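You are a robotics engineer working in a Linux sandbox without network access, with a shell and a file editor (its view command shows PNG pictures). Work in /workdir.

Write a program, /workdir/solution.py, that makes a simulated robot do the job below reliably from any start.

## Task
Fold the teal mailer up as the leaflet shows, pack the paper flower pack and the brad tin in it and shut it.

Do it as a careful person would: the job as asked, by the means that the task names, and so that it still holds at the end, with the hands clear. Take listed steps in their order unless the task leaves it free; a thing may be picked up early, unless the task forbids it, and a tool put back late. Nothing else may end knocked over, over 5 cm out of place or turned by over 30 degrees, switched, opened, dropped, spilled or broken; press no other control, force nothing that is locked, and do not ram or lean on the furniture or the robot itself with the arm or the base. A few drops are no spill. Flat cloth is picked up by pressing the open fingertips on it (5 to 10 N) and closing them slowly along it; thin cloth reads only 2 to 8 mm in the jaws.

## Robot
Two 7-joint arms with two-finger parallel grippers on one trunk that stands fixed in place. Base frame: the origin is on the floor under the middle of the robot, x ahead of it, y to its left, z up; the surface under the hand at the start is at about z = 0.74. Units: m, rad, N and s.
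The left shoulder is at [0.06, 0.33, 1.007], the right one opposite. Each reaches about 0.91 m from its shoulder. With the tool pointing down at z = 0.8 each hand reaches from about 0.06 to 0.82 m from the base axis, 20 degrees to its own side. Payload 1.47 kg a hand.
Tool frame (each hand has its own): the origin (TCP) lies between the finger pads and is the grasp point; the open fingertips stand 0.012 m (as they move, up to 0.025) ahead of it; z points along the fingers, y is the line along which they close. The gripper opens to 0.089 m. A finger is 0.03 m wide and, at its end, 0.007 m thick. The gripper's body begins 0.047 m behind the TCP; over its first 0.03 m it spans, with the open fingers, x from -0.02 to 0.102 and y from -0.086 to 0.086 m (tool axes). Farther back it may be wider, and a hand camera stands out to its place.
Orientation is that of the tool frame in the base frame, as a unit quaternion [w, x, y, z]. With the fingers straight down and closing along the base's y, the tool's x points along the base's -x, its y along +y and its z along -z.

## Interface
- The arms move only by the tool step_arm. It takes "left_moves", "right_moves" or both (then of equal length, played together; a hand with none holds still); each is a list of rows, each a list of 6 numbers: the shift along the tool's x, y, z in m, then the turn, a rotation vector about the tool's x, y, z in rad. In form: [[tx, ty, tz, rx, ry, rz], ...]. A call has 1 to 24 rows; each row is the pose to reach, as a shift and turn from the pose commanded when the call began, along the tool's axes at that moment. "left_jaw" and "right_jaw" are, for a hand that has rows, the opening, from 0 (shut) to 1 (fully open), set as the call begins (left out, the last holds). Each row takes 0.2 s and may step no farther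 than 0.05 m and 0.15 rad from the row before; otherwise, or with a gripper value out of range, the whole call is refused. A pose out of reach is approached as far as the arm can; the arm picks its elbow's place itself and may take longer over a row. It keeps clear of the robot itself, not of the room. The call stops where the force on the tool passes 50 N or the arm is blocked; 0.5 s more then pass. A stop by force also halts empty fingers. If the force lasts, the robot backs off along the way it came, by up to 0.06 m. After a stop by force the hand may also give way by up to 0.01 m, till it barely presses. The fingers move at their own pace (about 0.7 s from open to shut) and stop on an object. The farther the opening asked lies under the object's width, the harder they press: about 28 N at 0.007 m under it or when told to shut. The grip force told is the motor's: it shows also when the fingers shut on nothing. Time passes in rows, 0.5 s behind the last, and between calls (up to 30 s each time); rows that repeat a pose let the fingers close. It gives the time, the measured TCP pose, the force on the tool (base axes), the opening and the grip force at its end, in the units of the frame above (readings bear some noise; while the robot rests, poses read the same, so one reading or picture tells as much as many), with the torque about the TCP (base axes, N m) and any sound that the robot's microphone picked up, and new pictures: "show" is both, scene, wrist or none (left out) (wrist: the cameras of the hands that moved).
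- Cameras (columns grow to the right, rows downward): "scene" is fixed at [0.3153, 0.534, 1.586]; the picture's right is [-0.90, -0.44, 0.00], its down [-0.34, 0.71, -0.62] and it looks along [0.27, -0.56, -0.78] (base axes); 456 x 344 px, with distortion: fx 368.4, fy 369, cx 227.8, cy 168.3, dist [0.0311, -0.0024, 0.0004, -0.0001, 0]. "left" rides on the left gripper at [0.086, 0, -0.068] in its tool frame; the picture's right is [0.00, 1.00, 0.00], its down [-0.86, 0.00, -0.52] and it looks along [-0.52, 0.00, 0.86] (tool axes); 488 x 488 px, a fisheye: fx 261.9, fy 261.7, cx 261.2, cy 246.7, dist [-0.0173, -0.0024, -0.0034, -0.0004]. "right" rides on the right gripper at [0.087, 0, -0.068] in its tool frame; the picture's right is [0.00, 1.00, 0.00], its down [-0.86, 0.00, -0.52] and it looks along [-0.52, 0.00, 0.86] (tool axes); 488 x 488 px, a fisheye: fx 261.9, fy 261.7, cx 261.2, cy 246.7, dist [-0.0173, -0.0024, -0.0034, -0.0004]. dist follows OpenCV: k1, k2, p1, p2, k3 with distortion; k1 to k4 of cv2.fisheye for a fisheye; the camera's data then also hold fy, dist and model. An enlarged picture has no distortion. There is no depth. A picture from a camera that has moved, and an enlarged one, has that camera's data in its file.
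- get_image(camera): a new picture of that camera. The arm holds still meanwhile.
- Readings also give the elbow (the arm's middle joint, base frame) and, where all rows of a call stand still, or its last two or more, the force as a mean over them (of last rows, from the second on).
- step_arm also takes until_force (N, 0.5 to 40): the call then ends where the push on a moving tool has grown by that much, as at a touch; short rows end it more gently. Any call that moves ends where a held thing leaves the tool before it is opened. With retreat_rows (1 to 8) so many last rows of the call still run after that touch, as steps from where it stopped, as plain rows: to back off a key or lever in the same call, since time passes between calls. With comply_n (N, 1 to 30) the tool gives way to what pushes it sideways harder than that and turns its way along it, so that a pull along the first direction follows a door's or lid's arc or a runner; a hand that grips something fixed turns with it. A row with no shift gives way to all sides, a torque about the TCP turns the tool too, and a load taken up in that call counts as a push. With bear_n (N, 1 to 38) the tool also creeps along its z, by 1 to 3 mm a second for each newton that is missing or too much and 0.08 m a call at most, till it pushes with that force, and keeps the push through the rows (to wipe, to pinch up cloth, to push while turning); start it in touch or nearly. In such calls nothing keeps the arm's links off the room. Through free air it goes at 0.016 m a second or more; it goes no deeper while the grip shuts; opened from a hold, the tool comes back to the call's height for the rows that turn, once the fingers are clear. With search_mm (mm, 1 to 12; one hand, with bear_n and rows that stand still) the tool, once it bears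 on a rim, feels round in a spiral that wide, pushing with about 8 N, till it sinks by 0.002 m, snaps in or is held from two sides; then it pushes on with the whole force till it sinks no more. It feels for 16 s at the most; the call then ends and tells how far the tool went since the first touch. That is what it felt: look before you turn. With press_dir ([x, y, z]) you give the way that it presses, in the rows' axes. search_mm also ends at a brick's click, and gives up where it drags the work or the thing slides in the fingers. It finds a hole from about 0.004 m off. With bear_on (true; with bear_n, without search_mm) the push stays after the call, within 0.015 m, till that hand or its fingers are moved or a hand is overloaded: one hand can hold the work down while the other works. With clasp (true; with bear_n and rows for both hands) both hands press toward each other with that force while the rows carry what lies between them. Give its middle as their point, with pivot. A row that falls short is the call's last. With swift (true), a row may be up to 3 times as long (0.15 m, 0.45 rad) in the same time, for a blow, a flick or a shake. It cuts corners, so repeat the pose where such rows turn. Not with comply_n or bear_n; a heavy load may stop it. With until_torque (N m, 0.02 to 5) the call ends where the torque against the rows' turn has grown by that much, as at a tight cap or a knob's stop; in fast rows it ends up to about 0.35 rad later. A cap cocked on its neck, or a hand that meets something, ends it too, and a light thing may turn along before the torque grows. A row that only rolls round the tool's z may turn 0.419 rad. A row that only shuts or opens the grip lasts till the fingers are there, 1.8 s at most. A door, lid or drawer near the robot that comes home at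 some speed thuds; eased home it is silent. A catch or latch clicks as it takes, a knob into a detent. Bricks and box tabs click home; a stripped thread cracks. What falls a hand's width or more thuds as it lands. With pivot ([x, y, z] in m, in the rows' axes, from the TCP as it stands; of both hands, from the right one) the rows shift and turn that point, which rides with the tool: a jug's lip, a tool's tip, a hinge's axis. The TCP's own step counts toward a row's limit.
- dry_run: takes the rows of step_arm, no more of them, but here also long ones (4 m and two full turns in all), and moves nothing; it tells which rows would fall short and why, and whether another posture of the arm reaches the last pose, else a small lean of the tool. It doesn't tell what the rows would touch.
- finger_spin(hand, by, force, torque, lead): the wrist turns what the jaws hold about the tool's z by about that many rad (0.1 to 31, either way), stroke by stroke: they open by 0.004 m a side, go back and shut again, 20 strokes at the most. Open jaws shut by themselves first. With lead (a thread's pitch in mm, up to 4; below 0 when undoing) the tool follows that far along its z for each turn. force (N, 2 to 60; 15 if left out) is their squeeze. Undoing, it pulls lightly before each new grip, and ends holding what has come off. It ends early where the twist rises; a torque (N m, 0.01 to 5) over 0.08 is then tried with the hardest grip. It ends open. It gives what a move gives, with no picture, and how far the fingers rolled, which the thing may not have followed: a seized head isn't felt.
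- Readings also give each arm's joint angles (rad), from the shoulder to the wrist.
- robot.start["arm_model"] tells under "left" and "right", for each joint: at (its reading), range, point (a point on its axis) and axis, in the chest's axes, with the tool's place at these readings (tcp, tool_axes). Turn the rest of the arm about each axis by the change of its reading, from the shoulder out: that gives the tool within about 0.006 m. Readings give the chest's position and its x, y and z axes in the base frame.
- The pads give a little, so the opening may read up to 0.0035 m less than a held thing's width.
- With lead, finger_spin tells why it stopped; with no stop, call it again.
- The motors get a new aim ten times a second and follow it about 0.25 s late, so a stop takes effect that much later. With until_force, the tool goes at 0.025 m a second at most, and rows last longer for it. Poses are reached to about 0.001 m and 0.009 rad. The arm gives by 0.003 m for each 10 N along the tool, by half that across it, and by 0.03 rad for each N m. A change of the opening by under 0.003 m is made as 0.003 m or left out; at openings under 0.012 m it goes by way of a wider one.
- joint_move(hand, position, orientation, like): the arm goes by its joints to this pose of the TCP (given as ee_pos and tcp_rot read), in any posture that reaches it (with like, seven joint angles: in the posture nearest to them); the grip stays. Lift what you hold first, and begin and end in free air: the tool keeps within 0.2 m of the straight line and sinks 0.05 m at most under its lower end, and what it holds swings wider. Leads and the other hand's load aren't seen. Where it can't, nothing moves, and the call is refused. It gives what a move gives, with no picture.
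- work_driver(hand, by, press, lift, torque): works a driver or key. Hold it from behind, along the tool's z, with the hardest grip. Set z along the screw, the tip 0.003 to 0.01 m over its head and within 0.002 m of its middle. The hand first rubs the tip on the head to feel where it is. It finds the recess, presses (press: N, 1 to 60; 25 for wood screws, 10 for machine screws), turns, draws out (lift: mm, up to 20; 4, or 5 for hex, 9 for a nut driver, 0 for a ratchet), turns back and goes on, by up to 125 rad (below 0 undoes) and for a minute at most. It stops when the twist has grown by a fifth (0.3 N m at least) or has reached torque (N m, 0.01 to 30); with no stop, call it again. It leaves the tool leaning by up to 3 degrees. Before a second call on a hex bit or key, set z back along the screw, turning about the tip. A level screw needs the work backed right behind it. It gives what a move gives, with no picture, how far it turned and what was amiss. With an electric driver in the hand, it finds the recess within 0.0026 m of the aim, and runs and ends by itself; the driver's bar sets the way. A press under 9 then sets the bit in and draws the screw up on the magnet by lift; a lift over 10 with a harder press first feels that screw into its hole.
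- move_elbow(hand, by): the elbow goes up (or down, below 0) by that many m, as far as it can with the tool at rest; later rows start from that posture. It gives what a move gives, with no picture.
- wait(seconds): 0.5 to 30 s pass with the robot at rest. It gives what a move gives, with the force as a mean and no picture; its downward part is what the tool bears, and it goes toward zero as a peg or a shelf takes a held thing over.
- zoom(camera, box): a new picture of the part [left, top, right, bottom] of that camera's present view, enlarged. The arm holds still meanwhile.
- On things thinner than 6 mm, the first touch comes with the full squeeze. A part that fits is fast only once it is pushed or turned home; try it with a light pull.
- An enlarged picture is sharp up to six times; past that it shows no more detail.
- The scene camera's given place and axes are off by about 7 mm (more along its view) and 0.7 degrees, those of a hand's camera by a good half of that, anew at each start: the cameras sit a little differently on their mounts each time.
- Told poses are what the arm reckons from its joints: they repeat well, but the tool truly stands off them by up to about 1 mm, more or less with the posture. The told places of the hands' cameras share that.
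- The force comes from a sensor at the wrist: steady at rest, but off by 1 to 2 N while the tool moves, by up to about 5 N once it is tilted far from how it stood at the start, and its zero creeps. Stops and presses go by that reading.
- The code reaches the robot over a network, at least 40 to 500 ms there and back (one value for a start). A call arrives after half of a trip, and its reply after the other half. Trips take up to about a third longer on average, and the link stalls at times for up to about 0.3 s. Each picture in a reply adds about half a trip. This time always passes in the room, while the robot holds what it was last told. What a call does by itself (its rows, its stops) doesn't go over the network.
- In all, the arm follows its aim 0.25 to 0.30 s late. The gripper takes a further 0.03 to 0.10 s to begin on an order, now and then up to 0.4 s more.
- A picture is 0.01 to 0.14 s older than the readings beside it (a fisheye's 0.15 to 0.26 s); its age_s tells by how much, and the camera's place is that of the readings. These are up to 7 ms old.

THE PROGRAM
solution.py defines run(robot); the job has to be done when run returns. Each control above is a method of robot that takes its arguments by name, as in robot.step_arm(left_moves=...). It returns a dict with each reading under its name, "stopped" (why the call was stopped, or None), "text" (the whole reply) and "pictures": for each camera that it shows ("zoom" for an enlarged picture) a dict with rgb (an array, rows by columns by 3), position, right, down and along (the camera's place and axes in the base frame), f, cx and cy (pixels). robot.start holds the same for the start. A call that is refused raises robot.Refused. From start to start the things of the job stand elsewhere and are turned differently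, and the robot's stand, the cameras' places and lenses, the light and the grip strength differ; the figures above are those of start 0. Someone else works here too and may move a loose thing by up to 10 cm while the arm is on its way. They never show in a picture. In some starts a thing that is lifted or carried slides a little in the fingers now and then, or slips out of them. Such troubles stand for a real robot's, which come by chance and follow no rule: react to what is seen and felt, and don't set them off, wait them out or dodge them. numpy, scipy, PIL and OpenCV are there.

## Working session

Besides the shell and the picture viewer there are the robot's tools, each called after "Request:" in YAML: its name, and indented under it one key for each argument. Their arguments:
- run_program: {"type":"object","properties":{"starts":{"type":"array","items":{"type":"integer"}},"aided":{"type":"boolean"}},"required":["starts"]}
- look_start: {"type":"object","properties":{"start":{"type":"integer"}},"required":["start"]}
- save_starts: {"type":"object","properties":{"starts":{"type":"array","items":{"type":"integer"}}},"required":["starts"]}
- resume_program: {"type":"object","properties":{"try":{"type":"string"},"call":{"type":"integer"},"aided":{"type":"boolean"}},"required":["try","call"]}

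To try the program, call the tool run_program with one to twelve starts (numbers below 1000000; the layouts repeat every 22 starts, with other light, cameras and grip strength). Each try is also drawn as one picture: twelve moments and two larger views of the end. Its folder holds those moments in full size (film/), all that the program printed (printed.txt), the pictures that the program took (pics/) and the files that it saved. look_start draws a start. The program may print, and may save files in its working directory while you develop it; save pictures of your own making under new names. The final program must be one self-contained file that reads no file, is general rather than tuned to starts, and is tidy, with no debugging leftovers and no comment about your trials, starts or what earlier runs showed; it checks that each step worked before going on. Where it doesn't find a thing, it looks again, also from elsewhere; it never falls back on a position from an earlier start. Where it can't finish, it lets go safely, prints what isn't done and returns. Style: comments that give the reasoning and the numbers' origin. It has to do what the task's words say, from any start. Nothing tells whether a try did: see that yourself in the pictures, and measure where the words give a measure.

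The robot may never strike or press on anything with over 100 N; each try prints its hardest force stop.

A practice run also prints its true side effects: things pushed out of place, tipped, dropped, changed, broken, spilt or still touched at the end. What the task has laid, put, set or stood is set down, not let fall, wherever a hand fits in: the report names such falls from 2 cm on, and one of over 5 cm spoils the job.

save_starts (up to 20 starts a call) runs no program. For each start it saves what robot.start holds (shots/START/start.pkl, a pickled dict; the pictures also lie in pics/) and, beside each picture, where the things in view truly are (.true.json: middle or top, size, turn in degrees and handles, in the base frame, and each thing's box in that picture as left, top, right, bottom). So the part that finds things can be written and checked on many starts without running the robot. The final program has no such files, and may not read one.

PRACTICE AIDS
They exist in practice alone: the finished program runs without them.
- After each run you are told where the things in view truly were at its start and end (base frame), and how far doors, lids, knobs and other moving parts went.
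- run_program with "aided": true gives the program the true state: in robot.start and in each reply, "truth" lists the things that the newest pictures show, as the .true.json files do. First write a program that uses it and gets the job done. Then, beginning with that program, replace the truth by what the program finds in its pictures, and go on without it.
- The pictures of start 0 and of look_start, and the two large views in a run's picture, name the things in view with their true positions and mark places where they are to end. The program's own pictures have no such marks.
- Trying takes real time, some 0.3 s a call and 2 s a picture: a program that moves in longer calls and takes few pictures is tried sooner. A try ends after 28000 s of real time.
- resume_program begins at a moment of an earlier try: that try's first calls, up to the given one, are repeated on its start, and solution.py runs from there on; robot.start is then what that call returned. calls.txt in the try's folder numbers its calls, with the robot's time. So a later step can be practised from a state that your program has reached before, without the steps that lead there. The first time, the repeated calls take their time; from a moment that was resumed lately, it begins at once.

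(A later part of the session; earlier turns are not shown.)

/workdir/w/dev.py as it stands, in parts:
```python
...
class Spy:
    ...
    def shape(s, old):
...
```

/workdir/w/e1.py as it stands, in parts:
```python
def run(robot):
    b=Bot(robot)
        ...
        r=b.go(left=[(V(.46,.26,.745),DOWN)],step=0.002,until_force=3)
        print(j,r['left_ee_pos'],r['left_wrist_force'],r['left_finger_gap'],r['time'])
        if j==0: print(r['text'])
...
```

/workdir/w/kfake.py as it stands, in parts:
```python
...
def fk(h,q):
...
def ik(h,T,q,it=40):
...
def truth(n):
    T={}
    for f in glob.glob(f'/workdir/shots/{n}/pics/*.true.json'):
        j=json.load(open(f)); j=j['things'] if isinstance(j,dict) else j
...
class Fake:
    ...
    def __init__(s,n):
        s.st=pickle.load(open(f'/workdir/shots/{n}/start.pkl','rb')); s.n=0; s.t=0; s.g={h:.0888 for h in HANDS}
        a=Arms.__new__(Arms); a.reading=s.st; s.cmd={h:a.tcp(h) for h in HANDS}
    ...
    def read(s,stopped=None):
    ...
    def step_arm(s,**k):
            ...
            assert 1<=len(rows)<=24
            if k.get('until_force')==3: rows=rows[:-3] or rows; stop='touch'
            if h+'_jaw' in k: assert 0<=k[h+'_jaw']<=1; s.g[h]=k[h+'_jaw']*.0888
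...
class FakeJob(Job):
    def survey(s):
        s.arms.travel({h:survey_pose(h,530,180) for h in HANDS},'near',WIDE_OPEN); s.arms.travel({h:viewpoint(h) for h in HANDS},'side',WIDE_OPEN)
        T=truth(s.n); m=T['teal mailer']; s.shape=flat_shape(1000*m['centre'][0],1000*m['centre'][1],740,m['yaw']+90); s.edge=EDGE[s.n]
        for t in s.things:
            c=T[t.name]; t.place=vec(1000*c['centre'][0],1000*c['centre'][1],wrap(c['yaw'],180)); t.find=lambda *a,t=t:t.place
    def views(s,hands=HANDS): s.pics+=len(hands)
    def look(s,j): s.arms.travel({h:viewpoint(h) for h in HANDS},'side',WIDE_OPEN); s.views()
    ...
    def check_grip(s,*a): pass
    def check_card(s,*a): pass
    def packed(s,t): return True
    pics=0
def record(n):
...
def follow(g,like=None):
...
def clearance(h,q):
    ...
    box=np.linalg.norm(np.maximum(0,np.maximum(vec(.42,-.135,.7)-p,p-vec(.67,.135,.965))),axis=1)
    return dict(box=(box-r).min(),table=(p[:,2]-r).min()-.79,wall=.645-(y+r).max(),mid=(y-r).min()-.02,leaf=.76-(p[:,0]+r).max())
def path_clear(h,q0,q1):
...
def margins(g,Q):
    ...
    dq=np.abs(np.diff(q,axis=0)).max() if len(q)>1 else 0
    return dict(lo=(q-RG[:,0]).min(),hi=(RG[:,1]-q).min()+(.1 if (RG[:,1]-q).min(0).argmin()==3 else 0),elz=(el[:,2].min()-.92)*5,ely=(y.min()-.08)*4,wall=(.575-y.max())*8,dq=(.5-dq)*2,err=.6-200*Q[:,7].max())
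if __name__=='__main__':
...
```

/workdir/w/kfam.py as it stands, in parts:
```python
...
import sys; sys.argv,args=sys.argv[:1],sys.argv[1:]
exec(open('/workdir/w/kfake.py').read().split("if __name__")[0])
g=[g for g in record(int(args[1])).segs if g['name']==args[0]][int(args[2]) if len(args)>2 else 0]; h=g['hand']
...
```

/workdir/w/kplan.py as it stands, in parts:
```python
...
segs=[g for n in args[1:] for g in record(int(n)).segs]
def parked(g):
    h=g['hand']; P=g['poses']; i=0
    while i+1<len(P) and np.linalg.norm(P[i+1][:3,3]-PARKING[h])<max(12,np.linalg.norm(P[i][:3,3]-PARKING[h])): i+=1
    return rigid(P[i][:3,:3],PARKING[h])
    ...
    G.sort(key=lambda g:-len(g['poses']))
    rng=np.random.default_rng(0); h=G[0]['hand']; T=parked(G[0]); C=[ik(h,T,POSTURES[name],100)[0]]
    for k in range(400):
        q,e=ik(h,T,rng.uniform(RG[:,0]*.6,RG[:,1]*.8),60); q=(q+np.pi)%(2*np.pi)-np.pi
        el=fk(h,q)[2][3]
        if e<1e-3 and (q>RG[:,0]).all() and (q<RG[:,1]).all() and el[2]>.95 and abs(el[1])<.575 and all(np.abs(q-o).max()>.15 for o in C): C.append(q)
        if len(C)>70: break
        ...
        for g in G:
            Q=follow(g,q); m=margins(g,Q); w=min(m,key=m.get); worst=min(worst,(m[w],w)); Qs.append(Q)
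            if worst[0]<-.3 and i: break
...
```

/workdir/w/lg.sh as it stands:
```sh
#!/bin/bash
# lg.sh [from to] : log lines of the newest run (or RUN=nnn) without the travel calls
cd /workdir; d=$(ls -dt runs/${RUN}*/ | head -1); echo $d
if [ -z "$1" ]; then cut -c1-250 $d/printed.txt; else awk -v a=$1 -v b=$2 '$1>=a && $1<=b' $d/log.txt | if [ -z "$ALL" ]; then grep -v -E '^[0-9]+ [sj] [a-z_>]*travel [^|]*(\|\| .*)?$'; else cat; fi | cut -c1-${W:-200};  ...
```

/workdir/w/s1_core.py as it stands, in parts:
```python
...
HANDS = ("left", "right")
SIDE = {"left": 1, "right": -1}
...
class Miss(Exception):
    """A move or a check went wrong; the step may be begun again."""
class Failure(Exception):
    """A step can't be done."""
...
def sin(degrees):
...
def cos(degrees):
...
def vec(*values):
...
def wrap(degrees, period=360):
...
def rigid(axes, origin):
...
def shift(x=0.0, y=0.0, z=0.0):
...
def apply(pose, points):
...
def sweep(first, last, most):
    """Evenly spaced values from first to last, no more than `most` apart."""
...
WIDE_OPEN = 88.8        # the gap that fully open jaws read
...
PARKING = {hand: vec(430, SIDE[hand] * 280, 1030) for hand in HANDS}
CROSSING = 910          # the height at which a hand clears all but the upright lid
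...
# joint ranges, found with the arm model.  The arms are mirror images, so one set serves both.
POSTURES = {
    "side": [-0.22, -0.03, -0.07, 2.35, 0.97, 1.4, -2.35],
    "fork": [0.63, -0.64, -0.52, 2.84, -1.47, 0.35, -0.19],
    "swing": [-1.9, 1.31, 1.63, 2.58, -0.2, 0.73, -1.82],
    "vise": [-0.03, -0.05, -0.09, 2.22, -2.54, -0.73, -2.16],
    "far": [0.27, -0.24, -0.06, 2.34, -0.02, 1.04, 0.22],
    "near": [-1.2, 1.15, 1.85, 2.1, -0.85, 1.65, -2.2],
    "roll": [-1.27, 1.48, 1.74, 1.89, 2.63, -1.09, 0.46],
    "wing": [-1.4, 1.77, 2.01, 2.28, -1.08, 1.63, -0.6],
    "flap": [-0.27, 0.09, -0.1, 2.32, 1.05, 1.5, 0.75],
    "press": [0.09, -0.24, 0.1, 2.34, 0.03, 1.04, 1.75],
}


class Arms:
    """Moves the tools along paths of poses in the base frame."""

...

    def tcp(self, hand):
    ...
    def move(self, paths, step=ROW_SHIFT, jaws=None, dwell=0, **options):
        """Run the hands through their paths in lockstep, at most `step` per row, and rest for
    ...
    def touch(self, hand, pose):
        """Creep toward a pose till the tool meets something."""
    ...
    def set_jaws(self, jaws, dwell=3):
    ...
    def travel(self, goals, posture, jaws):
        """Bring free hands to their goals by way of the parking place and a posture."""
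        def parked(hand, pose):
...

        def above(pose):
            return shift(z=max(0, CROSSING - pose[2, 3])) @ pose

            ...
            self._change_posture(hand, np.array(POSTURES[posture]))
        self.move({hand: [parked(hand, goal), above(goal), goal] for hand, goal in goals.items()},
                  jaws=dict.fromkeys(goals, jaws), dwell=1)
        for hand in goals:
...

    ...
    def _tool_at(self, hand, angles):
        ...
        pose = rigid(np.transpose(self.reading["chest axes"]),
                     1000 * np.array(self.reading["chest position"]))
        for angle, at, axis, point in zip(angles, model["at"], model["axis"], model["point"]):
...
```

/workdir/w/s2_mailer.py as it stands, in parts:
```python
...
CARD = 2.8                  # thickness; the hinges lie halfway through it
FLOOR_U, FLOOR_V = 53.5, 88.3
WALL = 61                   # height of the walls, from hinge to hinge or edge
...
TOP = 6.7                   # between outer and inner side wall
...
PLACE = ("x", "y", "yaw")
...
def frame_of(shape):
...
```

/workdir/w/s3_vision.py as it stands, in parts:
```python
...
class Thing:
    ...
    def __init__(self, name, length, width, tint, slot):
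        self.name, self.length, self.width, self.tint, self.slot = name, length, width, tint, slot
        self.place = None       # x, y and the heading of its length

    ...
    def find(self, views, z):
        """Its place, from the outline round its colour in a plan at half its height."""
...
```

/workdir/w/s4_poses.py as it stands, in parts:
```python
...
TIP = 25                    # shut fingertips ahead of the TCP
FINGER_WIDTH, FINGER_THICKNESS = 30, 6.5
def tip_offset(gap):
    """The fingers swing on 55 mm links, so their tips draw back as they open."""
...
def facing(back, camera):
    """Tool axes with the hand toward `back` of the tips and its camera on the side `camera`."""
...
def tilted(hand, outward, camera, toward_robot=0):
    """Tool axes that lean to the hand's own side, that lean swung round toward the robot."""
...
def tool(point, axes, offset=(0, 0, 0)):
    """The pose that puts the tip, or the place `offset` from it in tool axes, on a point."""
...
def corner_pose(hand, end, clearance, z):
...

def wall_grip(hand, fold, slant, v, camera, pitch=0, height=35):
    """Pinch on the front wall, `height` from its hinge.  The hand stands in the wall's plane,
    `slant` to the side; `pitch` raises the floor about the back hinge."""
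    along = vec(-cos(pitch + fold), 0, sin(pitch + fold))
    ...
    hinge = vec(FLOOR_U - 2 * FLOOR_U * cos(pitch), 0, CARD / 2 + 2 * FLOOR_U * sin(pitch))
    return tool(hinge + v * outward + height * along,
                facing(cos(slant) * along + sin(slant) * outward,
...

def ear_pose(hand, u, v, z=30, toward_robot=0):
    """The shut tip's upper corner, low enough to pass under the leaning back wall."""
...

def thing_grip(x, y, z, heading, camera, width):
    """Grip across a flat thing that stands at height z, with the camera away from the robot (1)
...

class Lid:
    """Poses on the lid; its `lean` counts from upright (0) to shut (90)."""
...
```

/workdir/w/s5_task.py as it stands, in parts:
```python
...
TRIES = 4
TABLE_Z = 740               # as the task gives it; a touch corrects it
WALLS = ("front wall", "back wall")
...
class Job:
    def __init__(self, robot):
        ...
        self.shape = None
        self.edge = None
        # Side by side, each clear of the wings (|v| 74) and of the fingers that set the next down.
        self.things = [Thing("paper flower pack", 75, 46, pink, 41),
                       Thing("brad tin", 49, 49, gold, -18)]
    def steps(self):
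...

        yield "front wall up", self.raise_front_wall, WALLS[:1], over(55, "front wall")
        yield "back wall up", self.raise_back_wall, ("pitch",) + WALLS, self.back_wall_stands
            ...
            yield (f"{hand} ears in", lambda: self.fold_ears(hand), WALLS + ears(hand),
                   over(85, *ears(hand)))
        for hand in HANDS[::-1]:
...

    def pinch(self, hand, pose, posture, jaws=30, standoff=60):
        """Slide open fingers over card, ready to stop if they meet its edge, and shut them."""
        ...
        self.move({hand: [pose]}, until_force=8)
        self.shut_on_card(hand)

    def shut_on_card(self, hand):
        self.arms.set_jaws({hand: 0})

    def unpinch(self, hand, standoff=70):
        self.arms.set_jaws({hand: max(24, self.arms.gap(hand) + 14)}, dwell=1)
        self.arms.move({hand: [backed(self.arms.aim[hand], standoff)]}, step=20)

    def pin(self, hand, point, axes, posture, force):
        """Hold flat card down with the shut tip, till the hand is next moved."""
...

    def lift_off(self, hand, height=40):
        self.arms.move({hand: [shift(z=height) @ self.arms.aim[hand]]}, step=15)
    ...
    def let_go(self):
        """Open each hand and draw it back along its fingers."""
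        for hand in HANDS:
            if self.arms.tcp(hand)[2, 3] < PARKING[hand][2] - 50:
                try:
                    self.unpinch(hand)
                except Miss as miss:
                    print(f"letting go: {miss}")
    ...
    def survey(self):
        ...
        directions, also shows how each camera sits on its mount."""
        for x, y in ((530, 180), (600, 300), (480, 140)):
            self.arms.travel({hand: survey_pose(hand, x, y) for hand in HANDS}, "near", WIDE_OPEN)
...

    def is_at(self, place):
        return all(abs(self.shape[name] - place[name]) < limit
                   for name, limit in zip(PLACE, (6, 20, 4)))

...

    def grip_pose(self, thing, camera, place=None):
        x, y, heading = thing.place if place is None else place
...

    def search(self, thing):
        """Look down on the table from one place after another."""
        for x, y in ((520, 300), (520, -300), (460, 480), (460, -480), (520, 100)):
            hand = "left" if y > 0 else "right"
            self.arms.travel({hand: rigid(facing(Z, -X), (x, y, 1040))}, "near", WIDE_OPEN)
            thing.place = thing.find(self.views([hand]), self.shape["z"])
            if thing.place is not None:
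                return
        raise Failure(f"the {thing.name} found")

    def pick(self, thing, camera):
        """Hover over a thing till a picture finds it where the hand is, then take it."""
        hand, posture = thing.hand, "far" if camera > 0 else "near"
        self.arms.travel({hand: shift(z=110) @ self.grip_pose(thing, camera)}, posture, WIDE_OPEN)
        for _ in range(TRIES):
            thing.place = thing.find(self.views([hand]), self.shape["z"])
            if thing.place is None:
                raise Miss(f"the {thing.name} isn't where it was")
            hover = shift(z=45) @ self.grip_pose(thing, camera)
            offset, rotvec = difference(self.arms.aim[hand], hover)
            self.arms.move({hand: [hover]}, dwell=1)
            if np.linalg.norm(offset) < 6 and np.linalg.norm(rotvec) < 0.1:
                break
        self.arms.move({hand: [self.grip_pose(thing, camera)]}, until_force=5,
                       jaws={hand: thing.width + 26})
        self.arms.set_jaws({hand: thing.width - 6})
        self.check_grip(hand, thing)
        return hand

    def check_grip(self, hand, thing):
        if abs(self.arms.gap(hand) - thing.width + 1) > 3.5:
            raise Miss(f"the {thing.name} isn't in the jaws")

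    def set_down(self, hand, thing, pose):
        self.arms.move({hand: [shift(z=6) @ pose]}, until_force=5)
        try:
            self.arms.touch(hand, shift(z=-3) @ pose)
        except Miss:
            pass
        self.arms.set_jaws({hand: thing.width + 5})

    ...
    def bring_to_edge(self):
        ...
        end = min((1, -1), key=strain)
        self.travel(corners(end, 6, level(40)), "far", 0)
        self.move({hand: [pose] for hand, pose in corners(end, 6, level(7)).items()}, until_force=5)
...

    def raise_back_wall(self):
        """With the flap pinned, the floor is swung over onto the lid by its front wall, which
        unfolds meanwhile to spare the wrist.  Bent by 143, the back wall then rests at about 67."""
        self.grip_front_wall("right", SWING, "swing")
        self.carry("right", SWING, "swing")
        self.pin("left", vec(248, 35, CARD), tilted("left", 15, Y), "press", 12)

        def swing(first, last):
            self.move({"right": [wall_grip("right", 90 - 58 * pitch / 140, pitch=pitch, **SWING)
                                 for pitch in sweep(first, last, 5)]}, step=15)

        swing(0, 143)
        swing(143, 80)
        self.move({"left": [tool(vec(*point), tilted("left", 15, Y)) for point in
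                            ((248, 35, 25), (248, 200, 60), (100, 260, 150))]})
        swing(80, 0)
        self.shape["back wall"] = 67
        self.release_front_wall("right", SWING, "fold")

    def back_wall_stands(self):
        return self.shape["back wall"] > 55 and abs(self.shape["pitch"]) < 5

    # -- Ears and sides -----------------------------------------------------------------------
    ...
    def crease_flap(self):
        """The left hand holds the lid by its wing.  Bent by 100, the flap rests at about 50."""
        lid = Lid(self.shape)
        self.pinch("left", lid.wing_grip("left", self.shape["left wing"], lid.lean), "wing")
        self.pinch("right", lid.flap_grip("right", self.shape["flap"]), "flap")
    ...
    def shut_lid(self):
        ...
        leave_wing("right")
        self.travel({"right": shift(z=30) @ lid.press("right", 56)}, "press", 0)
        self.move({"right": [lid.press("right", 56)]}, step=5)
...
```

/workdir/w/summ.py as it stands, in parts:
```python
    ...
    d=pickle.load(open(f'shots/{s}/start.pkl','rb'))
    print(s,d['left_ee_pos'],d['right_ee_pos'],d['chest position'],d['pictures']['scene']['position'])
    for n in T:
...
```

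```bash
cd /workdir && RUN=044 W=230 w/lg.sh 46 90
```

```text
runs/044_start13/
51 s raise_front_>bring_to_edg L[75.9 147.6 7.] F[0.3 0.1 -0.1] g0.0 e0.1 R[-76.3 -147.6 6.4] F[0.5 0. -0.2] g0.0 e0.6 || M(536,-7,6,t0)
52 s bring_to_edg>touch L[75.7 147.6 -0.7] F[0.3 0.1 0.3] g0.0 e5.3 | stopped in row 6 (left hand): the force on the tool changed by as much as was asked; the commanded pose now lies on the row's line, as far along as the tool got
53 s bring_to_edg>lift_off L[75.5 147.6 6.1] F[0. 0. -0.1] g0.0 e0.3 || M(536,-7,6,t0)
54 s bring_to_edg>touch R[-75.9 -147.6 0.5] F[0.3 0.2 -0.2] g0.0 e6.5 | stopped in row 6 (right hand): the force on the tool changed by as much as was asked; the commanded pose now lies on the row's line, as far along as the tool 
55 s bring_to_edg>lift_off R[-76.2 -147.9 6.7] F[0.3 0.3 0.1] g0.0 e0.9 || M(536,-7,6,t0)
56 s raise_front_>bring_to_edg L[75.6 147.7 -0.8] F[0.5 -0.2 -0.3] g0.0 e0.7 R[-76.6 -147.7 0.8] F[0.2 0.1 -0.1] g0.0 e0.5 || M(536,-7,6,t0)
57 s raise_front_>bring_to_edg L[70.1 141.3 -0.5] F[0.6 0. -0.1] g0.0 e0.9 R[-70.5 -141.8 0.5] F[0.2 0.1 -0.2] g0.0 e0.5 || M(536,-7,6,t0)
58 s raise_front_>bring_to_edg L[2.8 149.5 0.] F[0.8 0.8 -0.5] g0.0 e0.4 R[-165.8 -117.7 3.1] F[2.7 -0.9 6.2] g0.0 e2.7 || M(463,-5,4,t0)
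59 s raise_front_>bring_to_edg L[75.8 147.4 30.4] F[0.3 0.3 -0.2] g0.0 e0.4 R[-76. -147.9 29.8] F[0.4 0.2 -0.1] g0.0 e0.5 || M(458,-8,4,t0)
69 s raise_front_>pin R[15.5 -45.3 15.1] F[0.3 0. 0.4] g0.0 e0.6 || M(458,-8,4,t0)
70 s pin>touch R[15.3 -45.3 4.5] F[0.4 0. 0.7] g0.0 e7.7 | stopped in row 7 (right hand): the force on the tool changed by as much as was asked; the commanded pose now lies on the row's line, as far along as the tool got || M(458,
71 s raise_front_>pin R[16.4 -44.7 3.1] F[-6.7 -4.8 23.] g0.0 e1.7 || M(459,-8,4,t0)
75 s raise_front_ L[-108.7 54.9 -1.2] F[0.4 0. -0.1] g49.9 e0.6 R[16.9 -44.4 3.1] F[-5.9 -4.5 22.9] g0.0 e2.2 || M(459,-7,4,t0)
76 s raise_front_ L[-79. 55.2 25.3] F[-0.4 1. -4.2] g50.4 e1.2 R[20. -43.5 3.3] F[-1.8 -1.7 21.1] g0.0 e4.9 || M(463,-6,3,t0) FW=16
77 s shut_on_card>set_jaws L[-79.1 55.2 27.8] F[-2.9 3.1 2.9] g5.3 e1.8 R[22.3 -43.3 3.3] F[-0.2 -1.4 22.6] g0.0 e6.9 || M(467,-5,1,t0) FW=36
78 s raise_front_ L[-48.4 52.7 47.1] F[0.4 3.6 15.6] g4.8 e11.8 R[22.3 -43.2 3.3] F[-0.1 -1.5 23.1] g0.0 e6.9 || M(467,-5,1,t0) FW=82
79 s raise_front_ L[-47.9 51.6 46.7] F[1.2 0.6 14.7] g4.3 e11.9 R[13.7 -199.7 104.6] F[0.5 0.1 0.1] g0.0 e15.4 || M(470,-3,3,t0) FW=82
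80 s raise_front_ L[-50. 52.9 46.9] F[-3.7 6.1 19.3] g3.6 e11.2 || M(459,-2,4,t0) FW=92
81 s release_fron>carry L[-49.6 48.2 46.9] F[-1. -4.7 14.7] g2.9 e12.8 || M(454,1,0,t0) FW=89
82 s raise_front_>release_fron L[-62.9 50.2 43.4] F[-3. -1.1 13.6] g3.2 e10.3 || M(458,4,0,t0) FW=68
83 s unpinch>set_jaws L[-62.7 49.9 43.7] F[0.3 0.2 -0.1] g24.0 e10.6 || M(458,4,0,t0) FW=60
84 s release_fron>unpinch L[-89.7 55. 100.2] F[0.3 0.1 -0.3] g24.0 e0.3 || M(458,4,0,t0) FW=60
```

```bash
cd /workdir && python3 - <<'E'
import json,glob,pickle
print({round(t['centre'][2],4) for n in range(22) for f in glob.glob(f'shots/{n}/pics/*.true.json') for t in (lambda j:j['things'] if isinstance(j,dict) else j)(json.load(open(f))) if t['name']=='teal mailer'})
for n in range(22):
    s=pickle.load(open(f'shots/{n}/start.pkl','rb')); print(n,[round(x,2) for x in s['left_ee_pos']+s['right_ee_pos']],round(s['chest position'][2],3),end=' | ' if n%2==0 else '\n')
p='/workdir/w/s1_core.py'; s=open(p).read()
s=s.replace('''        self.move({hand: [parked(hand, goal), above(goal), goal] for hand, goal in goals.items()},
''','''        self.move({hand: [halfway(hand, above(goal)), above(goal), goal]
                   for hand, goal in goals.items()},
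''').replace('''        def above(pose):
''','''        def halfway(hand, pose):
            return rigid(pose[:3, :3], (PARKING[hand] + pose[:3, 3]) / 2)

        def above(pose):
''')
open(p,'w').write(s)

p='/workdir/w/s4_poses.py'; s=open(p).read()
a=s.index('def thing_grip'); b=s.index('class Lid')
s=s[:a]+'''def thing_grip(x, y, heading, z, gap):
    """Grip across a flat thing that stands at height z, the tips 4 off the ground.  At heading 0
    the hand leans toward the robot and has its camera on that side, both clear of the lid."""
    along = vec(cos(heading), sin(heading), 0)
    return tool(vec(x, y, z + 7), facing(cos(10) * Z - sin(10) * along, -along), tip_offset(gap))


'''+s[b:]
s=s.replace('''def ear_pose(hand''','''def scoop(hand, fold, gap):
    """Open jaws at a slope of 45, the lower pad under the front wall's edge.  The pads grip too
    well for the edge to slide on them, so one point of the pad follows the edge's arc."""
    slope = wall_grip(hand, 45, **FORK)[:3, :3]
    edge = vec(-FLOOR_U - WALL * cos(fold), SIDE[hand] * FORK["v"], CARD / 2 + WALL * sin(fold))
    lower = -np.sign(slope[2, 1])
    return tool(edge, slope, tip_offset(gap) + (0, lower * (gap - CARD) / 2, PINCH_HEIGHT - WALL))


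def ear_pose(hand''')
s=s.replace('''def wall_grip(hand, fold, slant, v, camera, pitch=0, height=35):
    """Pinch on the front wall, `height` from its hinge.  The hand stands in the wall's plane,
    `slant` to the side; `pitch` raises the floor about the back hinge."""''','''PINCH_HEIGHT = 35           # of the fingertips on the front wall, from its hinge


def wall_grip(hand, fold, slant, v, camera, pitch=0):
    """Pinch on the front wall.  The hand stands in the wall's plane, `slant` to the side;
    `pitch` raises the floor about the back hinge."""''').replace("v * outward + height * along","v * outward + PINCH_HEIGHT * along")
open(p,'w').write(s)

p='/workdir/w/s5_task.py'; s=open(p).read()
a=s.index('    def grip_pose(self'); b=s.index('    def raise_back_wall')
s=s[:a]+'''    def search(self, thing):
        """Look down on the table from one place after another."""
        for x, y in ((600, 330), (600, -330), (520, 450), (520, -450), (460, 170), (460, -170)):
            hand = "left" if y > 0 else "right"
            self.arms.travel({hand: rigid(facing(Z, X), (x, y, 1040))}, "far", WIDE_OPEN)
            thing.place = thing.find(self.views([hand]), TABLE_Z)
            if thing.place is not None:
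                return
        raise Failure(f"the {thing.name} found")

    def pick(self, thing):
        """Hover over a thing till a picture finds it where the hand is, then take it."""
        if thing.place is None:
            self.search(thing)
        hand = thing.hand
        # Of the two ways round, the one that keeps the wrist's last joint off its limit.
        heading = SIDE[hand] * 60
        if thing.oblong:
            heading = SIDE[hand] * 120 + wrap(thing.place[2] - SIDE[hand] * 120, 180)
        place = vec(*thing.place[:2], heading)
        self.arms.travel({hand: thing_grip(*place, TABLE_Z + 110, thing.width)}, "down", WIDE_OPEN)
        for _ in range(TRIES):
            thing.place = thing.find(self.views([hand]), TABLE_Z)
            if thing.place is None:
                raise Miss(f"the {thing.name} isn't where it was")
            change = thing.place - place
            change[2] = wrap(change[2], 180) * thing.oblong
            place += change
            self.arms.move({hand: [thing_grip(*place, TABLE_Z + 45, thing.width)]}, dwell=1)
            if np.abs(change).max() < 3 and _ > 0:
                break
        self.arms.move({hand: [thing_grip(*place, TABLE_Z, thing.width)]}, until_force=5,
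                       jaws={hand: thing.width + 26})
        self.arms.set_jaws({hand: thing.width - 8})
        self.check_gap(hand, thing.width, 3.5)
        thing.place, self.laden = place, hand
        return hand

    def carry_thing(self, hand, thing, place, lift):
        """Up to `lift` over the table, and across to a place."""
        self.arms.move({hand: [thing_grip(*between, TABLE_Z + lift, thing.width)
                               for between in np.linspace(thing.place, place, 6)]}, step=20)
        self.check_gap(hand, thing.width, 3.5)
        thing.place = place

    def set_down(self, hand, thing, z):
        """By touch, since the thing may have slid down in the fingers."""
        try:
            self.arms.move({hand: [thing_grip(*thing.place, z + 4, thing.width)]}, until_force=3)
            self.arms.touch(hand, thing_grip(*thing.place, z - 4, thing.width))
        except Miss:
            if self.arms.tcp(hand)[2, 3] > z + TIP + 20:
                raise
        self.arms.set_jaws({hand: thing.width + 5})
        self.laden = None

    def set_aside(self, thing, shapes):
        """Move a thing out of the way, if it is in it."""
        if thing.place is None:
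            self.search(thing)
        if np.array_equal(self.spot_for(thing, shapes), thing.place[:2]):
            return
        hand = self.pick(thing)
        self.carry_thing(hand, thing, vec(*self.spot_for(thing, shapes), SIDE[hand] * 60), 9)
        self.set_down(hand, thing, TABLE_Z)
        self.lift_off(hand)

    def in_tray(self, u, v, heading=0):
        return vec(*apply(frame_of(self.shape), (u, v, 0))[:2], self.shape["yaw"] + heading)

    def place_in_tray(self, thing):
        """A thing's u and v, or None if it is not known to be in the mailer."""
        if thing.place is not None:
            u, v, _ = apply(np.linalg.inv(frame_of(self.shape)), (*thing.place[:2], 0))
            if abs(u) < FLOOR_U and abs(v) < FLOOR_V:
                return u, v
        return None

    def pack(self, thing):
        """The finger links are too wide to take a thing farther than 18 from the middle, so the
        shut tip pushes it the rest of the way."""
        self.recentre()
        if self.place_in_tray(thing) is None:
            hand = self.pick(thing)
            # It stays low as long as it can, where a slip does no harm, and goes round the wing.
            self.carry_thing(hand, thing, self.in_tray(0, SIDE[hand] * 235, SIDE[hand] * 20), 9)
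            self.carry_thing(hand, thing, self.in_tray(2, SIDE[hand] * 150, SIDE[hand] * 10), 9)
            self.carry_thing(hand, thing, self.in_tray(2, np.clip(thing.slot, -18, 18)), WALL + 12)
            self.set_down(hand, thing, TABLE_Z + CARD)
            self.lift_off(hand, WALL + 15)
        else:
            hand = thing.hand
            self.travel({hand: thing_grip(2, 0, 0, WALL + 20, 0)}, "down", 0)
        if not self.in_slot(thing):
            u, v = self.place_in_tray(thing)
            way = np.sign(thing.slot)

            def behind(centre, z):
                return thing_grip(u, centre - way * (thing.width / 2 + FINGER_THICKNESS), 0, z, 0)

            self.move({hand: [behind(v - 7 * way, WALL)]}, jaws={hand: 0}, dwell=2)
            self.move({hand: [behind(v - 7 * way, CARD), behind(thing.slot, CARD)]}, until_force=6)
            self.move({hand: [behind(thing.slot - 4 * way, z) for z in (CARD, WALL + 20)]}, step=20)

    def in_slot(self, thing):
        place = self.place_in_tray(thing)
        return place is not None and np.sign(thing.slot) * (thing.slot - place[1]) < 6

    def packed(self, thing):
        """Look into the mailer from just over the top of its upright flap."""
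        hand = "left" if thing.slot > 0 else "right"
        self.travel({hand: thing_grip(15, 2 * thing.slot, 0, 235, 0)}, "down", WIDE_OPEN)
        thing.place = thing.find(self.views([hand]), TABLE_Z + CARD)
        return self.in_slot(thing)

    # -- Front and back wall ----------------------------------------------------------------

    def bring_to_edge(self):
        """Friction alone doesn't move the blank truly, so two shut tips, down on the table, cage
        it by opposite corners and carry it."""
        way = self.way_to(self.station("edge"))
        for thing in self.things:
            self.set_aside(thing, way + [{**self.shape, **self.station("fold")}])
        self.look(())
        way = self.way_to(self.station("edge"))

        def corners(end, clearance, heights):
            return {hand: corner_pose(hand, end * SIDE[hand], clearance, heights[hand])
                    for hand in HANDS}

        def level(z):
            return dict.fromkeys(HANDS, z)

        def strain(end):
            tips = {hand: (frame_of(self.shape) @ pose)[:2, 3]
                    for hand, pose in corners(end, 6, level(0)).items()}
            return max(np.linalg.norm(tip - (60, SIDE[hand] * 330))
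                       + 1000 * (tip[0] < self.edge + 5) for hand, tip in tips.items())

        def go(clearance, heights, **options):
            self.move({hand: [pose] for hand, pose in corners(end, clearance, heights).items()},
                      **options)

        end = min((1, -1), key=strain)
        self.travel(corners(end, 6, level(40)), "far", 0)
        go(6, level(7), until_force=5)
        # The arms stand off their told places by up to 1, so each feels for the table itself.
        heights = {}
        for hand, pose in corners(end, 6, level(-6)).items():
            self.arms.touch(hand, frame_of(self.shape) @ pose)
            heights[hand] = apply(self.arms.tcp(hand), TIP * Z)[2] - TABLE_Z - 0.3
            if heights[hand] > CARD / 2:
                raise Miss(f"the {hand} hand has come down on the card")
            self.lift_off(hand, 7)
        go(6, heights, step=4)
        # Squeezed, the card would slip under a tip: the cage has play till it has come to rest.
        go(2, heights, step=3)
        self.arms.move({hand: [frame_of(shape) @ pose for shape in way]
                        for hand, pose in corners(end, 2, heights).items()}, step=5)
        self.shape = way[-1]
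        go(1, heights, step=1)
        go(3, level(30), step=10)
        self.look(())

    def raise_front_wall(self):
        """The right hand pins the floor.  The left one scoops up the overhanging wall, pinches it
        and bends it as far as its flat ears allow."""
        if not self.is_at(self.station("edge")):
            self.bring_to_edge()
        if not self.is_at(self.station("edge")):
            raise Miss("the blank isn't at the table's edge")
        pin_axes = tilted("right", 15, X)
        self.pin("right", vec(15, -45, CARD), pin_axes, "far", 22)
        below = shift(z=-8) @ scoop("left", 0, 50)
        self.travel({"left": shift(-25, 0, 70) @ below}, "fork", 50)
        self.move({"left": [shift(x=-25) @ below, below]}, until_force=6)
        self.move({"left": [scoop("left", fold, 50) for fold in sweep(0, 45, 5)]}, step=6)
        for gap in (36, 22, 10):
            self.move({"left": [scoop("left", 45, gap)]}, jaws={"left": gap}, dwell=1)
        self.move({"left": [scoop("left", 45, CARD)]}, jaws={"left": 0}, dwell=3)
        self.check_gap("left", CARD)
        self.move({"left": [wall_grip("left", fold, **FORK) for fold in sweep(45, 90, 7)]})
        self.unpin("right", [tool(vec(15, -200, 120), pin_axes)])
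        self.move({"left": [wall_grip("left", fold, **FORK)
                            for fold in np.r_[sweep(90, 125, 7), sweep(125, 90, 7)]]})
        self.release_front_wall("left", FORK, "swing")

    def grip_front_wall(self, hand, grip, posture):
        fold, pitch = self.shape["front wall"], self.shape["pitch"]
        self.pinch(hand, wall_grip(hand, fold, pitch=pitch, **grip), posture, 36, 80)
        self.move({hand: [wall_grip(hand, fold + k * (90 - fold), pitch=(1 - k) * pitch, **grip)
                          for k in np.linspace(0, 1, 8)]}, step=15)
        self.shape.update({"front wall": 90, "pitch": 0})

    def carry(self, hand, grip, station):
        self.shape.update(self.station(station))
        self.move({hand: [wall_grip(hand, 90, **grip)]}, step=10)

    def release_front_wall(self, hand, grip, station):
        """Ease the wall back to where it rests, so that it doesn't snap from the fingers."""
        self.carry(hand, grip, station)
        self.move({hand: [wall_grip(hand, fold, **grip) for fold in sweep(90, 70, 7)]})
        self.unpinch(hand)
        self.shape["front wall"] = 68

    def recentre(self):
        """Bring the mailer back, if it has been moved after its walls were locked."""
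        if not self.is_at(self.station("fold"), (15, 25, 8)):
            self.grip_front_wall("right", VISE, "vise")
            self.carry("right", VISE, "fold")
            self.unpinch("right")
            self.look(())

'''+s[b:]
a=s.index('    def raise_back_wall'); b=s.index('    def back_wall_stands')
s=s[:a]+'''    def raise_back_wall(self):
        """With the flap pinned, the floor is swung over onto the lid by its front wall, which
        unfolds meanwhile to spare the wrist.  Bent by 143, the back wall then rests at about 65.
        The swing needs the elbow far out, and the room has space for that on the left."""
        self.grip_front_wall("left", SWING, "swing")
        self.carry("left", SWING, "swing")
        pin_axes = tilted("right", 15, -Y)
        self.pin("right", vec(248, -35, CARD), pin_axes, "far", 12)

        def swing(first, last):
            self.move({"left": [wall_grip("left", 90 - 58 * pitch / 140, pitch=pitch, **SWING)
                                for pitch in sweep(first, last, 5)]}, step=15)

        swing(0, 143)
        swing(143, 80)
        self.unpin("right", [tool(vec(*point), pin_axes)
                             for point in ((248, -200, 60), (100, -260, 150))])
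        swing(80, 0)
        self.shape["back wall"] = 65
        self.release_front_wall("left", SWING, "fold")

'''+s[b:]
s=s.replace('''    def pinch(self, hand, pose, posture, jaws=30, standoff=60):''','''    def pinch(self, hand, pose, posture, jaws=30, standoff=60, thickness=CARD):''')
s=s.replace('''        self.shut_on_card(hand)

    def shut_on_card(self, hand):
        self.arms.set_jaws({hand: 0})
''','''        self.arms.set_jaws({hand: 0})
        self.check_gap(hand, thickness)

    def check_gap(self, hand, width, tolerance=1.7):
        if abs(self.arms.gap(hand) - width) > tolerance:
            raise Miss(f"the {hand} jaws hold {self.arms.gap(hand):.1f} mm instead of {width}")
''')
s=s.replace('''    def lift_off(self''','''    def unpin(self, hand, way_out):
        self.lift_off(hand, 32)
        self.move({hand: way_out})

    def lift_off(self''')
s=s.replace('''        """Open each hand and draw it back along its fingers."""
        for hand in HANDS:
            if self.arms.tcp(hand)[2, 3] < PARKING[hand][2] - 50:
                try:
                    self.unpinch(hand)
''','''        """Set down what is carried, open each hand and draw it back along its fingers."""
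        for hand in HANDS:
            if self.arms.tcp(hand)[2, 3] < CROSSING + 60:
                try:
                    if hand == self.laden and self.arms.gap(hand) > 42:
                        self.laden = None
                        self.arms.touch(hand, shift(z=-100) @ self.arms.aim[hand])
                    self.unpinch(hand)
''')
s=s.replace('''    def is_at(self, place):
        return all(abs(self.shape[name] - place[name]) < limit
                   for name, limit in zip(PLACE, (6, 20, 4)))''','''    def is_at(self, place, limits=(6, 20, 4)):
        return all(abs(self.shape[name] - place[name]) < limit for name, limit in zip(PLACE, limits))''')
s=s.replace('''        self.edge = None
''','''        self.edge = None
        self.laden = None       # the hand that carries a thing
''',1)
s=s.replace('over(55, "front wall")','over(45, "front wall")').replace('self.shape["back wall"] > 55','self.shape["back wall"] > 50').replace('over(85, *ears','over(84, *ears')
s=s.replace('((530, 180), (600, 300), (480, 140))','((530, 180), (600, 200), (480, 140))').replace('"near"','"down"').replace('"press", 0)','"far", 0)')
s=s.replace('''            self.pinch(holder, side_grip(holder), "down", 30, 80)''','''            self.recentre()
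            self.pinch(holder, side_grip(holder), "down", 30, 80, TOP + CARD)''')
s=s.replace('''rests at about 50."""
        lid = Lid''','''rests at about 50."""
        self.recentre()
        lid = Lid''')
s=s.replace('TABLE_Z = 740               # as the task gives it; a touch corrects it','TABLE_Z = 740               # as the task gives it')
open(p,'w').write(s)
p='/workdir/w/s3_vision.py'; s=open(p).read()
s=s.replace('''        self.place = None       # x''','''        self.oblong = length > width
        self.place = None       # x''')
open(p,'w').write(s)
p='/workdir/w/s1_core.py'; s=open(p).read()
a=s.index('POSTURES = {'); b=s.index('class Arms')
s=s[:a]+'''POSTURES = {
    "side": [-0.26, -0.19, -0.12, 2.27, 0.85, 1.55, -2.18],
    "down": [0.0, -0.36, 0.0, 2.22, 0.0, 1.28, -1.9],
    "far": [0.17, -0.36, -0.03, 2.22, -0.01, 1.28, 0.2],
    "fork": [0.66, -0.98, -0.48, 2.83, -1.04, 0.64, -0.67],
    "swing": [-2.02, 1.32, 1.85, 2.51, -0.11, 0.93, -1.72],
    "vise": [-0.06, -0.15, -0.12, 2.07, -2.66, -0.96, -2.05],
    "roll": [-0.29, 0.2, -0.16, 1.92, -2.4, -1.2, -0.7],
    "wing": [-0.88, -0.41, 0.63, 2.2, 0.64, 1.49, -2.0],
    "flap": [-0.3, -0.1, -0.14, 2.26, 0.94, 1.67, 0.89],
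}


'''+s[b:]
open(p,'w').write(s)
p='/workdir/w/kfake.py'; s=open(p).read()
s=s.replace("def check_card(s,*a): pass","def check_gap(s,*a): pass").replace("    def packed(s,t): return True\n","    def packed(s,t): t.place=s.in_tray(2,t.slot); return Job.packed(s,t)\n").replace("t.find=lambda *a,t=t:t.place","t.find=lambda *a,t=t:t.place.copy()")
s=s.replace("if k.get('until_force')==3: rows","if 'touch' in w: rows")
s=s.replace("wall=(.575-y.max())*8","wall=(.575-y.max())*8 if h=='right' else 1").replace("wall=.645-(y+r).max()","wall=.645-(y+r).max() if h=='right' else 1")
open(p,'w').write(s)
E
python3 w/kfake.py 9 21 13
```

```text
{0.741}
0 [0.41, 0.21, 1.06, 0.43, -0.18, 1.02] 1.007 | 1 [0.47, 0.64, 1.05, 0.32, -0.63, 0.98] 1.007
2 [0.44, 0.16, 1.05, 0.25, -0.55, 1.03] 1.007 | 3 [0.45, 0.09, 1.04, 0.45, -0.37, 1.0] 1.007
4 [0.51, 0.2, 0.98, 0.38, -0.26, 1.08] 1.007 | 5 [0.45, 0.2, 0.99, 0.35, -0.6, 1.01] 1.007
6 [0.31, 0.65, 1.08, 0.45, -0.1, 1.01] 1.007 | 7 [0.45, 0.11, 0.97, 0.42, -0.19, 1.08] 1.007
8 [0.43, 0.18, 1.02, 0.49, -0.22, 1.0] 1.007 | 9 [0.55, 0.32, 1.02, 0.44, -0.15, 1.04] 1.007
10 [0.55, 0.33, 1.01, 0.38, -0.09, 1.06] 1.007 | 11 [0.39, 0.03, 1.06, 0.38, -0.26, 1.06] 1.007
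12 [0.47, 0.64, 1.0, 0.32, -0.63, 1.03] 1.007 | 13 [0.47, 0.25, 0.98, 0.47, -0.27, 0.98] 1.007
14 [0.42, 0.2, 1.07, 0.61, -0.2, 0.98] 1.007 | 15 [0.39, 0.04, 1.08, 0.46, -0.35, 1.02] 1.007
16 [0.47, 0.65, 0.99, 0.33, -0.63, 1.08] 1.007 | 17 [0.39, 0.07, 1.08, 0.38, -0.38, 1.06] 1.007
18 [0.4, 0.23, 1.06, 0.43, -0.16, 1.05] 1.007 | 19 [0.33, 0.62, 1.05, 0.37, -0.58, 1.03] 1.007
20 [0.37, 0.13, 1.08, 0.49, -0.26, 0.99] 1.007 | 21 [0.46, -0.0, 0.99, 0.44, -0.38, 1.0] 1.007Traceback (most recent call last):
  File "/workdir/w/kfake.py", line 116, in <module>
    f=record(n); print('start',n,'calls',f.n,'time',round(f.t),'pics',f.job.pics); seen=set()
  File "/workdir/w/kfake.py", line 86, in record
    try: j.run()
         ~~~~~^^
  File "prog", line 885, in run
  File "/workdir/w/kfake.py", line 73, in survey
    s.arms.travel({h:survey_pose(h,530,180) for h in HANDS},'near',WIDE_OPEN); s.arms.travel({h:viewpoint(h) for h in HANDS},'side',WIDE_OPEN)
    ~~~~~~~~~~~~~^^^^^^^^^^^^^^^^^^^^^^^^^^^^^^^^^^^^^^^^^^^^^^^^^^^^^^^^^^^^
  File "prog", line 227, in travel
KeyError: 'near'
```

```bash
cd /workdir && sed -i "s/'near'/'down'/" w/kfake.py && python3 w/kfake.py 9 21 13
```

```text
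start 9 calls 385 time 861 pics 38
   left down lo 0.03 travel [ 0.14 -0.14 -0.02  1.98  0.03  1.56 -3.03]
   right down lo 0.03 travel [ 0.14 -0.14 -0.02  1.98  0.03  1.56 -3.03]
   JM left side swing table -0.02 raise_back_wall>grip_front_wall>pinch>travel>trave
   JM left swing side table -0.02 travel
   JM right side roll wall 0.02 fold_side>travel>travel
   right roll lo 0.04 travel [ 0.7   0.19 -0.67  1.67 -3.02 -1.32  0.01]
   JM right roll side leaf 0.01 travel
   left roll lo 0.04 travel [ 0.7   0.19 -0.67  1.67 -3.02 -1.32  0.01]
   left down lo 0.1 travel [ 0.2  -0.5  -0.05  2.38 -0.06  1.09 -2.96]
   right down lo 0.09 crease_flap>pinch>travel>travel [ 0.19 -0.5  -0.03  2.38 -0.05  1.09 -2.97]
start 21 calls 386 time 865 pics 38
   left down lo 0.03 travel [ 0.14 -0.14 -0.02  1.98  0.03  1.56 -3.03]
   right down lo 0.03 travel [ 0.14 -0.14 -0.02  1.98  0.03  1.56 -3.03]
   JM left side swing table -0.02 raise_back_wall>grip_front_wall>pinch>travel>trave
   JM left swing side table -0.02 travel
   right down lo 0.05 fold_side>square_walls>travel [ 0.31 -0.57 -0.2   2.45  0.    1.   -3.  ]
   JM right side roll wall 0.02 fold_side>travel>travel
   right roll lo 0.03 travel [ 0.69  0.19 -0.65  1.67 -3.02 -1.32  0.01]
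   JM right roll side leaf 0.01 travel
   left roll lo 0.03 travel [ 0.69  0.19 -0.65  1.67 -3.02 -1.32  0.01]
   left down lo 0.1 travel [ 0.21 -0.5  -0.05  2.38 -0.06  1.09 -2.96]
start 13 calls 385 time 851 pics 38
   left down lo 0.03 travel [ 0.14 -0.14 -0.02  1.98  0.03  1.56 -3.03]
   right down lo 0.03 travel [ 0.14 -0.14 -0.02  1.98  0.03  1.56 -3.03]
   JM left side swing table -0.02 raise_back_wall>grip_front_wall>pinch>travel>trave
   JM left swing side table -0.02 travel
   right down lo 0.05 fold_side>square_walls>travel [ 0.31 -0.57 -0.2   2.45  0.    1.   -3.  ]
   JM right side roll wall 0.02 fold_side>travel>travel
   right roll lo 0.03 travel [ 0.69  0.19 -0.65  1.67 -3.02 -1.32  0.01]
   JM right roll side leaf 0.01 travel
   left roll lo 0.03 travel [ 0.69  0.19 -0.65  1.67 -3.02 -1.32  0.01]
   left down lo 0.1 travel [ 0.21 -0.5  -0.05  2.38 -0.06  1.09 -2.96]
```

```bash
cd /workdir && python3 - <<'E'
p='/workdir/w/kplan.py'; s=open(p).read()
s=s.replace("Q=follow(g,q); m=margins(g,Q); w=","Q=follow(g,q); m=margins(g,Q); S=np.array(POSTURES['side']); m['jm']=5*min(min(path_clear(g['hand'],S,Q[k,:7]).values()) for k in (0,-1)); w=")
s=s.replace("abs(el[1])<.575","(abs(el[1])<.575 or name=='swing')")
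s=s.replace("    for k in range(400):\n        q,e=ik(h,T,","    for k in range(400):\n        if len(args[0].split(':'))>1: pass\n        q,e=ik(h,T,")
s=s.replace("T=parked(G[0]);","T=parked(G[0]);").replace("def parked(g):\n","def parked(g):\n    x,R=fk(g['hand'],POSTURES[g['name']])[:2]; return rigid(R,PARKING[g['hand']])\n")
open(p,'w').write(s)
E
(OMP_NUM_THREADS=1 python3 w/kplan.py down 9 21 > /tmp/a.txt &  OMP_NUM_THREADS=1 python3 w/kplan.py swing,roll,wing 9 > /tmp/b.txt; wait); cat /tmp/a.txt /tmp/b.txt
```

```text
down 16 segments 60 candidates
  *-0.04 lo  [0.04, -0.36, 0.08, 2.22, 0.03, 1.28, -1.79] -0.4:0.5 -0.6:0.8 -0.2:0.6 1.3:2.5 -0.6:0.2 0.2:1.7 -3.1:-0.5 y0.26:0.37 z1.18
    0.04 lo  [0.29, -0.36, -0.13, 2.22, -0.05, 1.28, -1.72] -0.1:0.8 -0.6:0.8 -0.4:0.3 1.3:2.5 -0.4:0.3 0.2:1.7 -3.0:-0.5 y0.23:0.42 z1.18
   -0.01 dq  [-1.85, 0.65, 2.25, 2.19, -0.5, 1.42, -1.31] -2.5:-0.2 -1.0:1.0 0.7:2.5 1.3:2.4 -1.2:0.7 0.4:1.8 -2.5:-0.8 y0.20:0.56 z1.14
   -0.02 wall [1.39, -0.73, -0.93, 2.18, -0.57, 1.47, -1.24] 1.3:2.9 -1.1:-0.1 -2.3:-0.8 1.2:2.4 -1.3:-0.3 0.6:1.9 -2.4:-0.2 y0.34:0.58 z1.14
   -0.12 lo  [-0.13, -0.37, 0.22, 2.22, 0.08, 1.28, -1.84] -0.6:0.3 -0.6:0.8 -0.1:0.8 1.3:2.5 -0.7:0.2 0.2:1.7 -3.2:-0.4 y0.27:0.39 z1.17
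swing 1 segments 55 candidates
  *-0.14 jm  [-2.02, 1.32, 1.85, 2.5, -0.11, 0.94, -1.72] -2.0:-0.4 1.1:1.6 1.0:1.9 0.8:2.9 -0.3:0.3 -0.1:1.6 -2.1:-0.5 y0.43:0.61 z1.00
    0.33 hi  [1.15, -1.41, -1.3, 2.5, -0.22, 0.95, -1.63] 1.1:2.7 -1.6:-1.2 -2.2:-1.3 0.8:2.9 -0.5:0.2 -0.1:1.6 -2.0:-0.5 y0.43:0.62 z0.99
    0.32 hi  [1.02, -1.03, -1.24, 2.5, 0.25, 0.96, -2.01] 1.0:2.8 -1.5:-0.8 -2.3:-1.2 0.8:2.9 0.2:0.6 -0.1:1.6 -2.6:-0.6 y0.41:0.61 z1.02
    0.31 hi  [1.08, -1.19, -1.27, 2.5, 0.06, 0.93, -1.85] 1.1:2.8 -1.6:-1.0 -2.2:-1.3 0.8:2.9 -0.0:0.4 -0.1:1.6 -2.3:-0.6 y0.42:0.61 z1.01
    0.27 elz [1.2, -1.57, -1.3, 2.49, -0.4, 1.0, -1.48] 1.1:2.7 -1.7:-1.4 -2.2:-1.3 0.8:2.9 -0.9:0.1 -0.1:1.6 -1.7:-0.4 y0.44:0.62 z0.97
roll 1 segments 61 candidates
  * 0.04 lo  [-0.21, 0.02, -0.12, 2.01, -2.43, -1.19, -0.55] -0.3:0.8 0.0:1.0 -0.7:0.0 1.2:2.0 -3.0:-2.0 -1.5:-0.9 -1.1:0.3 y0.18:0.42 z1.13
    0.05 jm  [0.04, 0.03, -0.38, 2.01, -2.42, -1.19, -0.56] -0.2:0.9 0.0:1.0 -0.9:-0.2 1.2:2.0 -2.9:-1.9 -1.6:-0.9 -1.2:0.2 y0.16:0.39 z1.13
   -0.02 lo  [-0.55, 0.03, 0.22, 2.01, -2.43, -1.18, -0.54] -0.6:0.7 0.0:1.1 -0.4:0.3 1.2:2.0 -3.1:-2.2 -1.4:-0.8 -1.0:0.4 y0.19:0.46 z1.13
   -0.02 wall [-1.52, 0.83, 1.9, 1.96, 2.8, -1.03, 0.51] -1.5:0.1 0.3:1.6 0.9:1.9 1.3:2.0 2.4:2.8 -1.4:-0.8 0.0:1.0 y0.28:0.58 z0.99
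   -0.03 lo  [0.35, 0.03, -0.69, 2.01, -2.41, -1.2, -0.57] -0.0:1.1 0.0:1.1 -1.2:-0.4 1.3:2.0 -2.8:-1.8 -1.7:-1.0 -1.2:0.1 y0.14:0.36 z1.12
wing 3 segments 49 candidates
  * 0.12 hi  [-0.88, -0.41, 0.63, 2.2, 0.64, 1.49, -2.0] -1.1:0.5 -0.9:0.5 -0.3:1.1 1.9:3.0 -2.7:0.7 0.3:1.5 -2.1:2.9 y0.23:0.42 z1.24
    0.10 hi  [-0.58, -0.35, 0.39, 2.21, 0.55, 1.42, -1.91] -0.7:0.6 -0.9:0.4 -0.4:0.7 1.9:3.0 -2.6:0.6 0.3:1.4 -1.9:3.0 y0.23:0.43 z1.24
    0.08 hi  [-0.29, -0.32, 0.15, 2.22, 0.48, 1.38, -1.85] -0.3:0.9 -1.0:0.3 -0.5:0.4 1.9:3.0 -2.6:0.5 0.3:1.4 -1.9:3.0 y0.22:0.45 z1.24
    0.07 jm  [-1.82, 0.93, 2.09, 2.23, -0.38, 1.33, -1.06] -1.9:0.4 -0.9:0.9 -0.3:2.1 1.9:3.0 -2.8:-0.3 0.2:1.4 -1.1:2.9 y0.26:0.55 z1.20
    0.06 hi  [-0.09, -0.32, -0.03, 2.22, 0.43, 1.35, -1.8] -0.1:1.1 -1.0:0.3 -0.5:0.2 1.8:3.0 -2.5:0.5 0.3:1.4 -1.8:3.0 y0.21:0.48 z1.23
```

```bash
cd /workdir && cat > /tmp/scan.py <<'E'
import sys; sys.argv=sys.argv[:1]
exec(open('/workdir/w/kfake.py').read().split("if __name__")[0])
G=[g for n in (9,21) for g in record(n).segs if g['name']=='down']
x,R=fk('left',POSTURES['down'])[:2]; T=rigid(R,PARKING['left'])
for q0 in ([.5,-.38,-.3,2.2,-.1,1.3,-1.7],[.7,-.42,-.45,2.2,-.2,1.3,-1.6],[.9,-.47,-.6,2.2,-.3,1.3,-1.5],[1.1,-.55,-.75,2.2,-.4,1.3,-1.4]):
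    q=ik('left',T,q0,100)[0]; Qs=[follow(g,q) for g in G]; M=[margins(g,Q) for g,Q in zip(G,Qs)]; Q=np.vstack(Qs)
    print(np.round(q,2).tolist(),{k:round(min(m[k] for m in M),2) for k in M[0]},' '.join(f'{a:.1f}:{b:.1f}' for a,b in zip(Q.min(0)[:7],Q.max(0)[:7])))
E
python3 /tmp/scan.py | sed 's/np.float64//g'
```

```text
[0.49, -0.38, -0.3, 2.22, -0.11, 1.29, -1.66] {'lo': (-0.03), 'hi': (0.74), 'elz': (1.27), 'ely': (0.54), 'wall': (0.97), 'dq': (0.55), 'err': (0.52)} 0.1:1.0 -0.7:0.8 -0.6:0.2 1.3:2.5 -0.3:0.5 0.2:1.7 -3.1:-0.6
[0.69, -0.41, -0.47, 2.21, -0.19, 1.3, -1.59] {'lo': (-0.17), 'hi': (0.75), 'elz': (1.24), 'ely': (0.45), 'wall': (0.62), 'dq': (0.54), 'err': (0.52)} 0.2:1.4 -0.8:0.9 -1.0:-0.0 1.3:2.5 -0.5:0.7 0.2:1.7 -3.2:-0.6
[0.9, -0.46, -0.63, 2.21, -0.27, 1.32, -1.51] {'lo': (-0.43), 'hi': (0.57), 'elz': (1.2), 'ely': (0.32), 'wall': (0.61), 'dq': (0.44), 'err': (0.52)} 0.4:2.5 -0.7:0.9 -2.6:-0.2 1.3:2.5 -0.6:0.9 0.3:1.8 -3.5:-0.6
[1.1, -0.54, -0.77, 2.2, -0.38, 1.36, -1.42] {'lo': (-0.41), 'hi': (0.21), 'elz': (1.14), 'ely': (0.3), 'wall': (0.35), 'dq': (-0.16), 'err': (0.52)} 0.5:2.8 -0.9:1.0 -2.3:-0.5 1.3:2.5 -1.1:1.0 0.3:1.8 -3.5:-0.7
```

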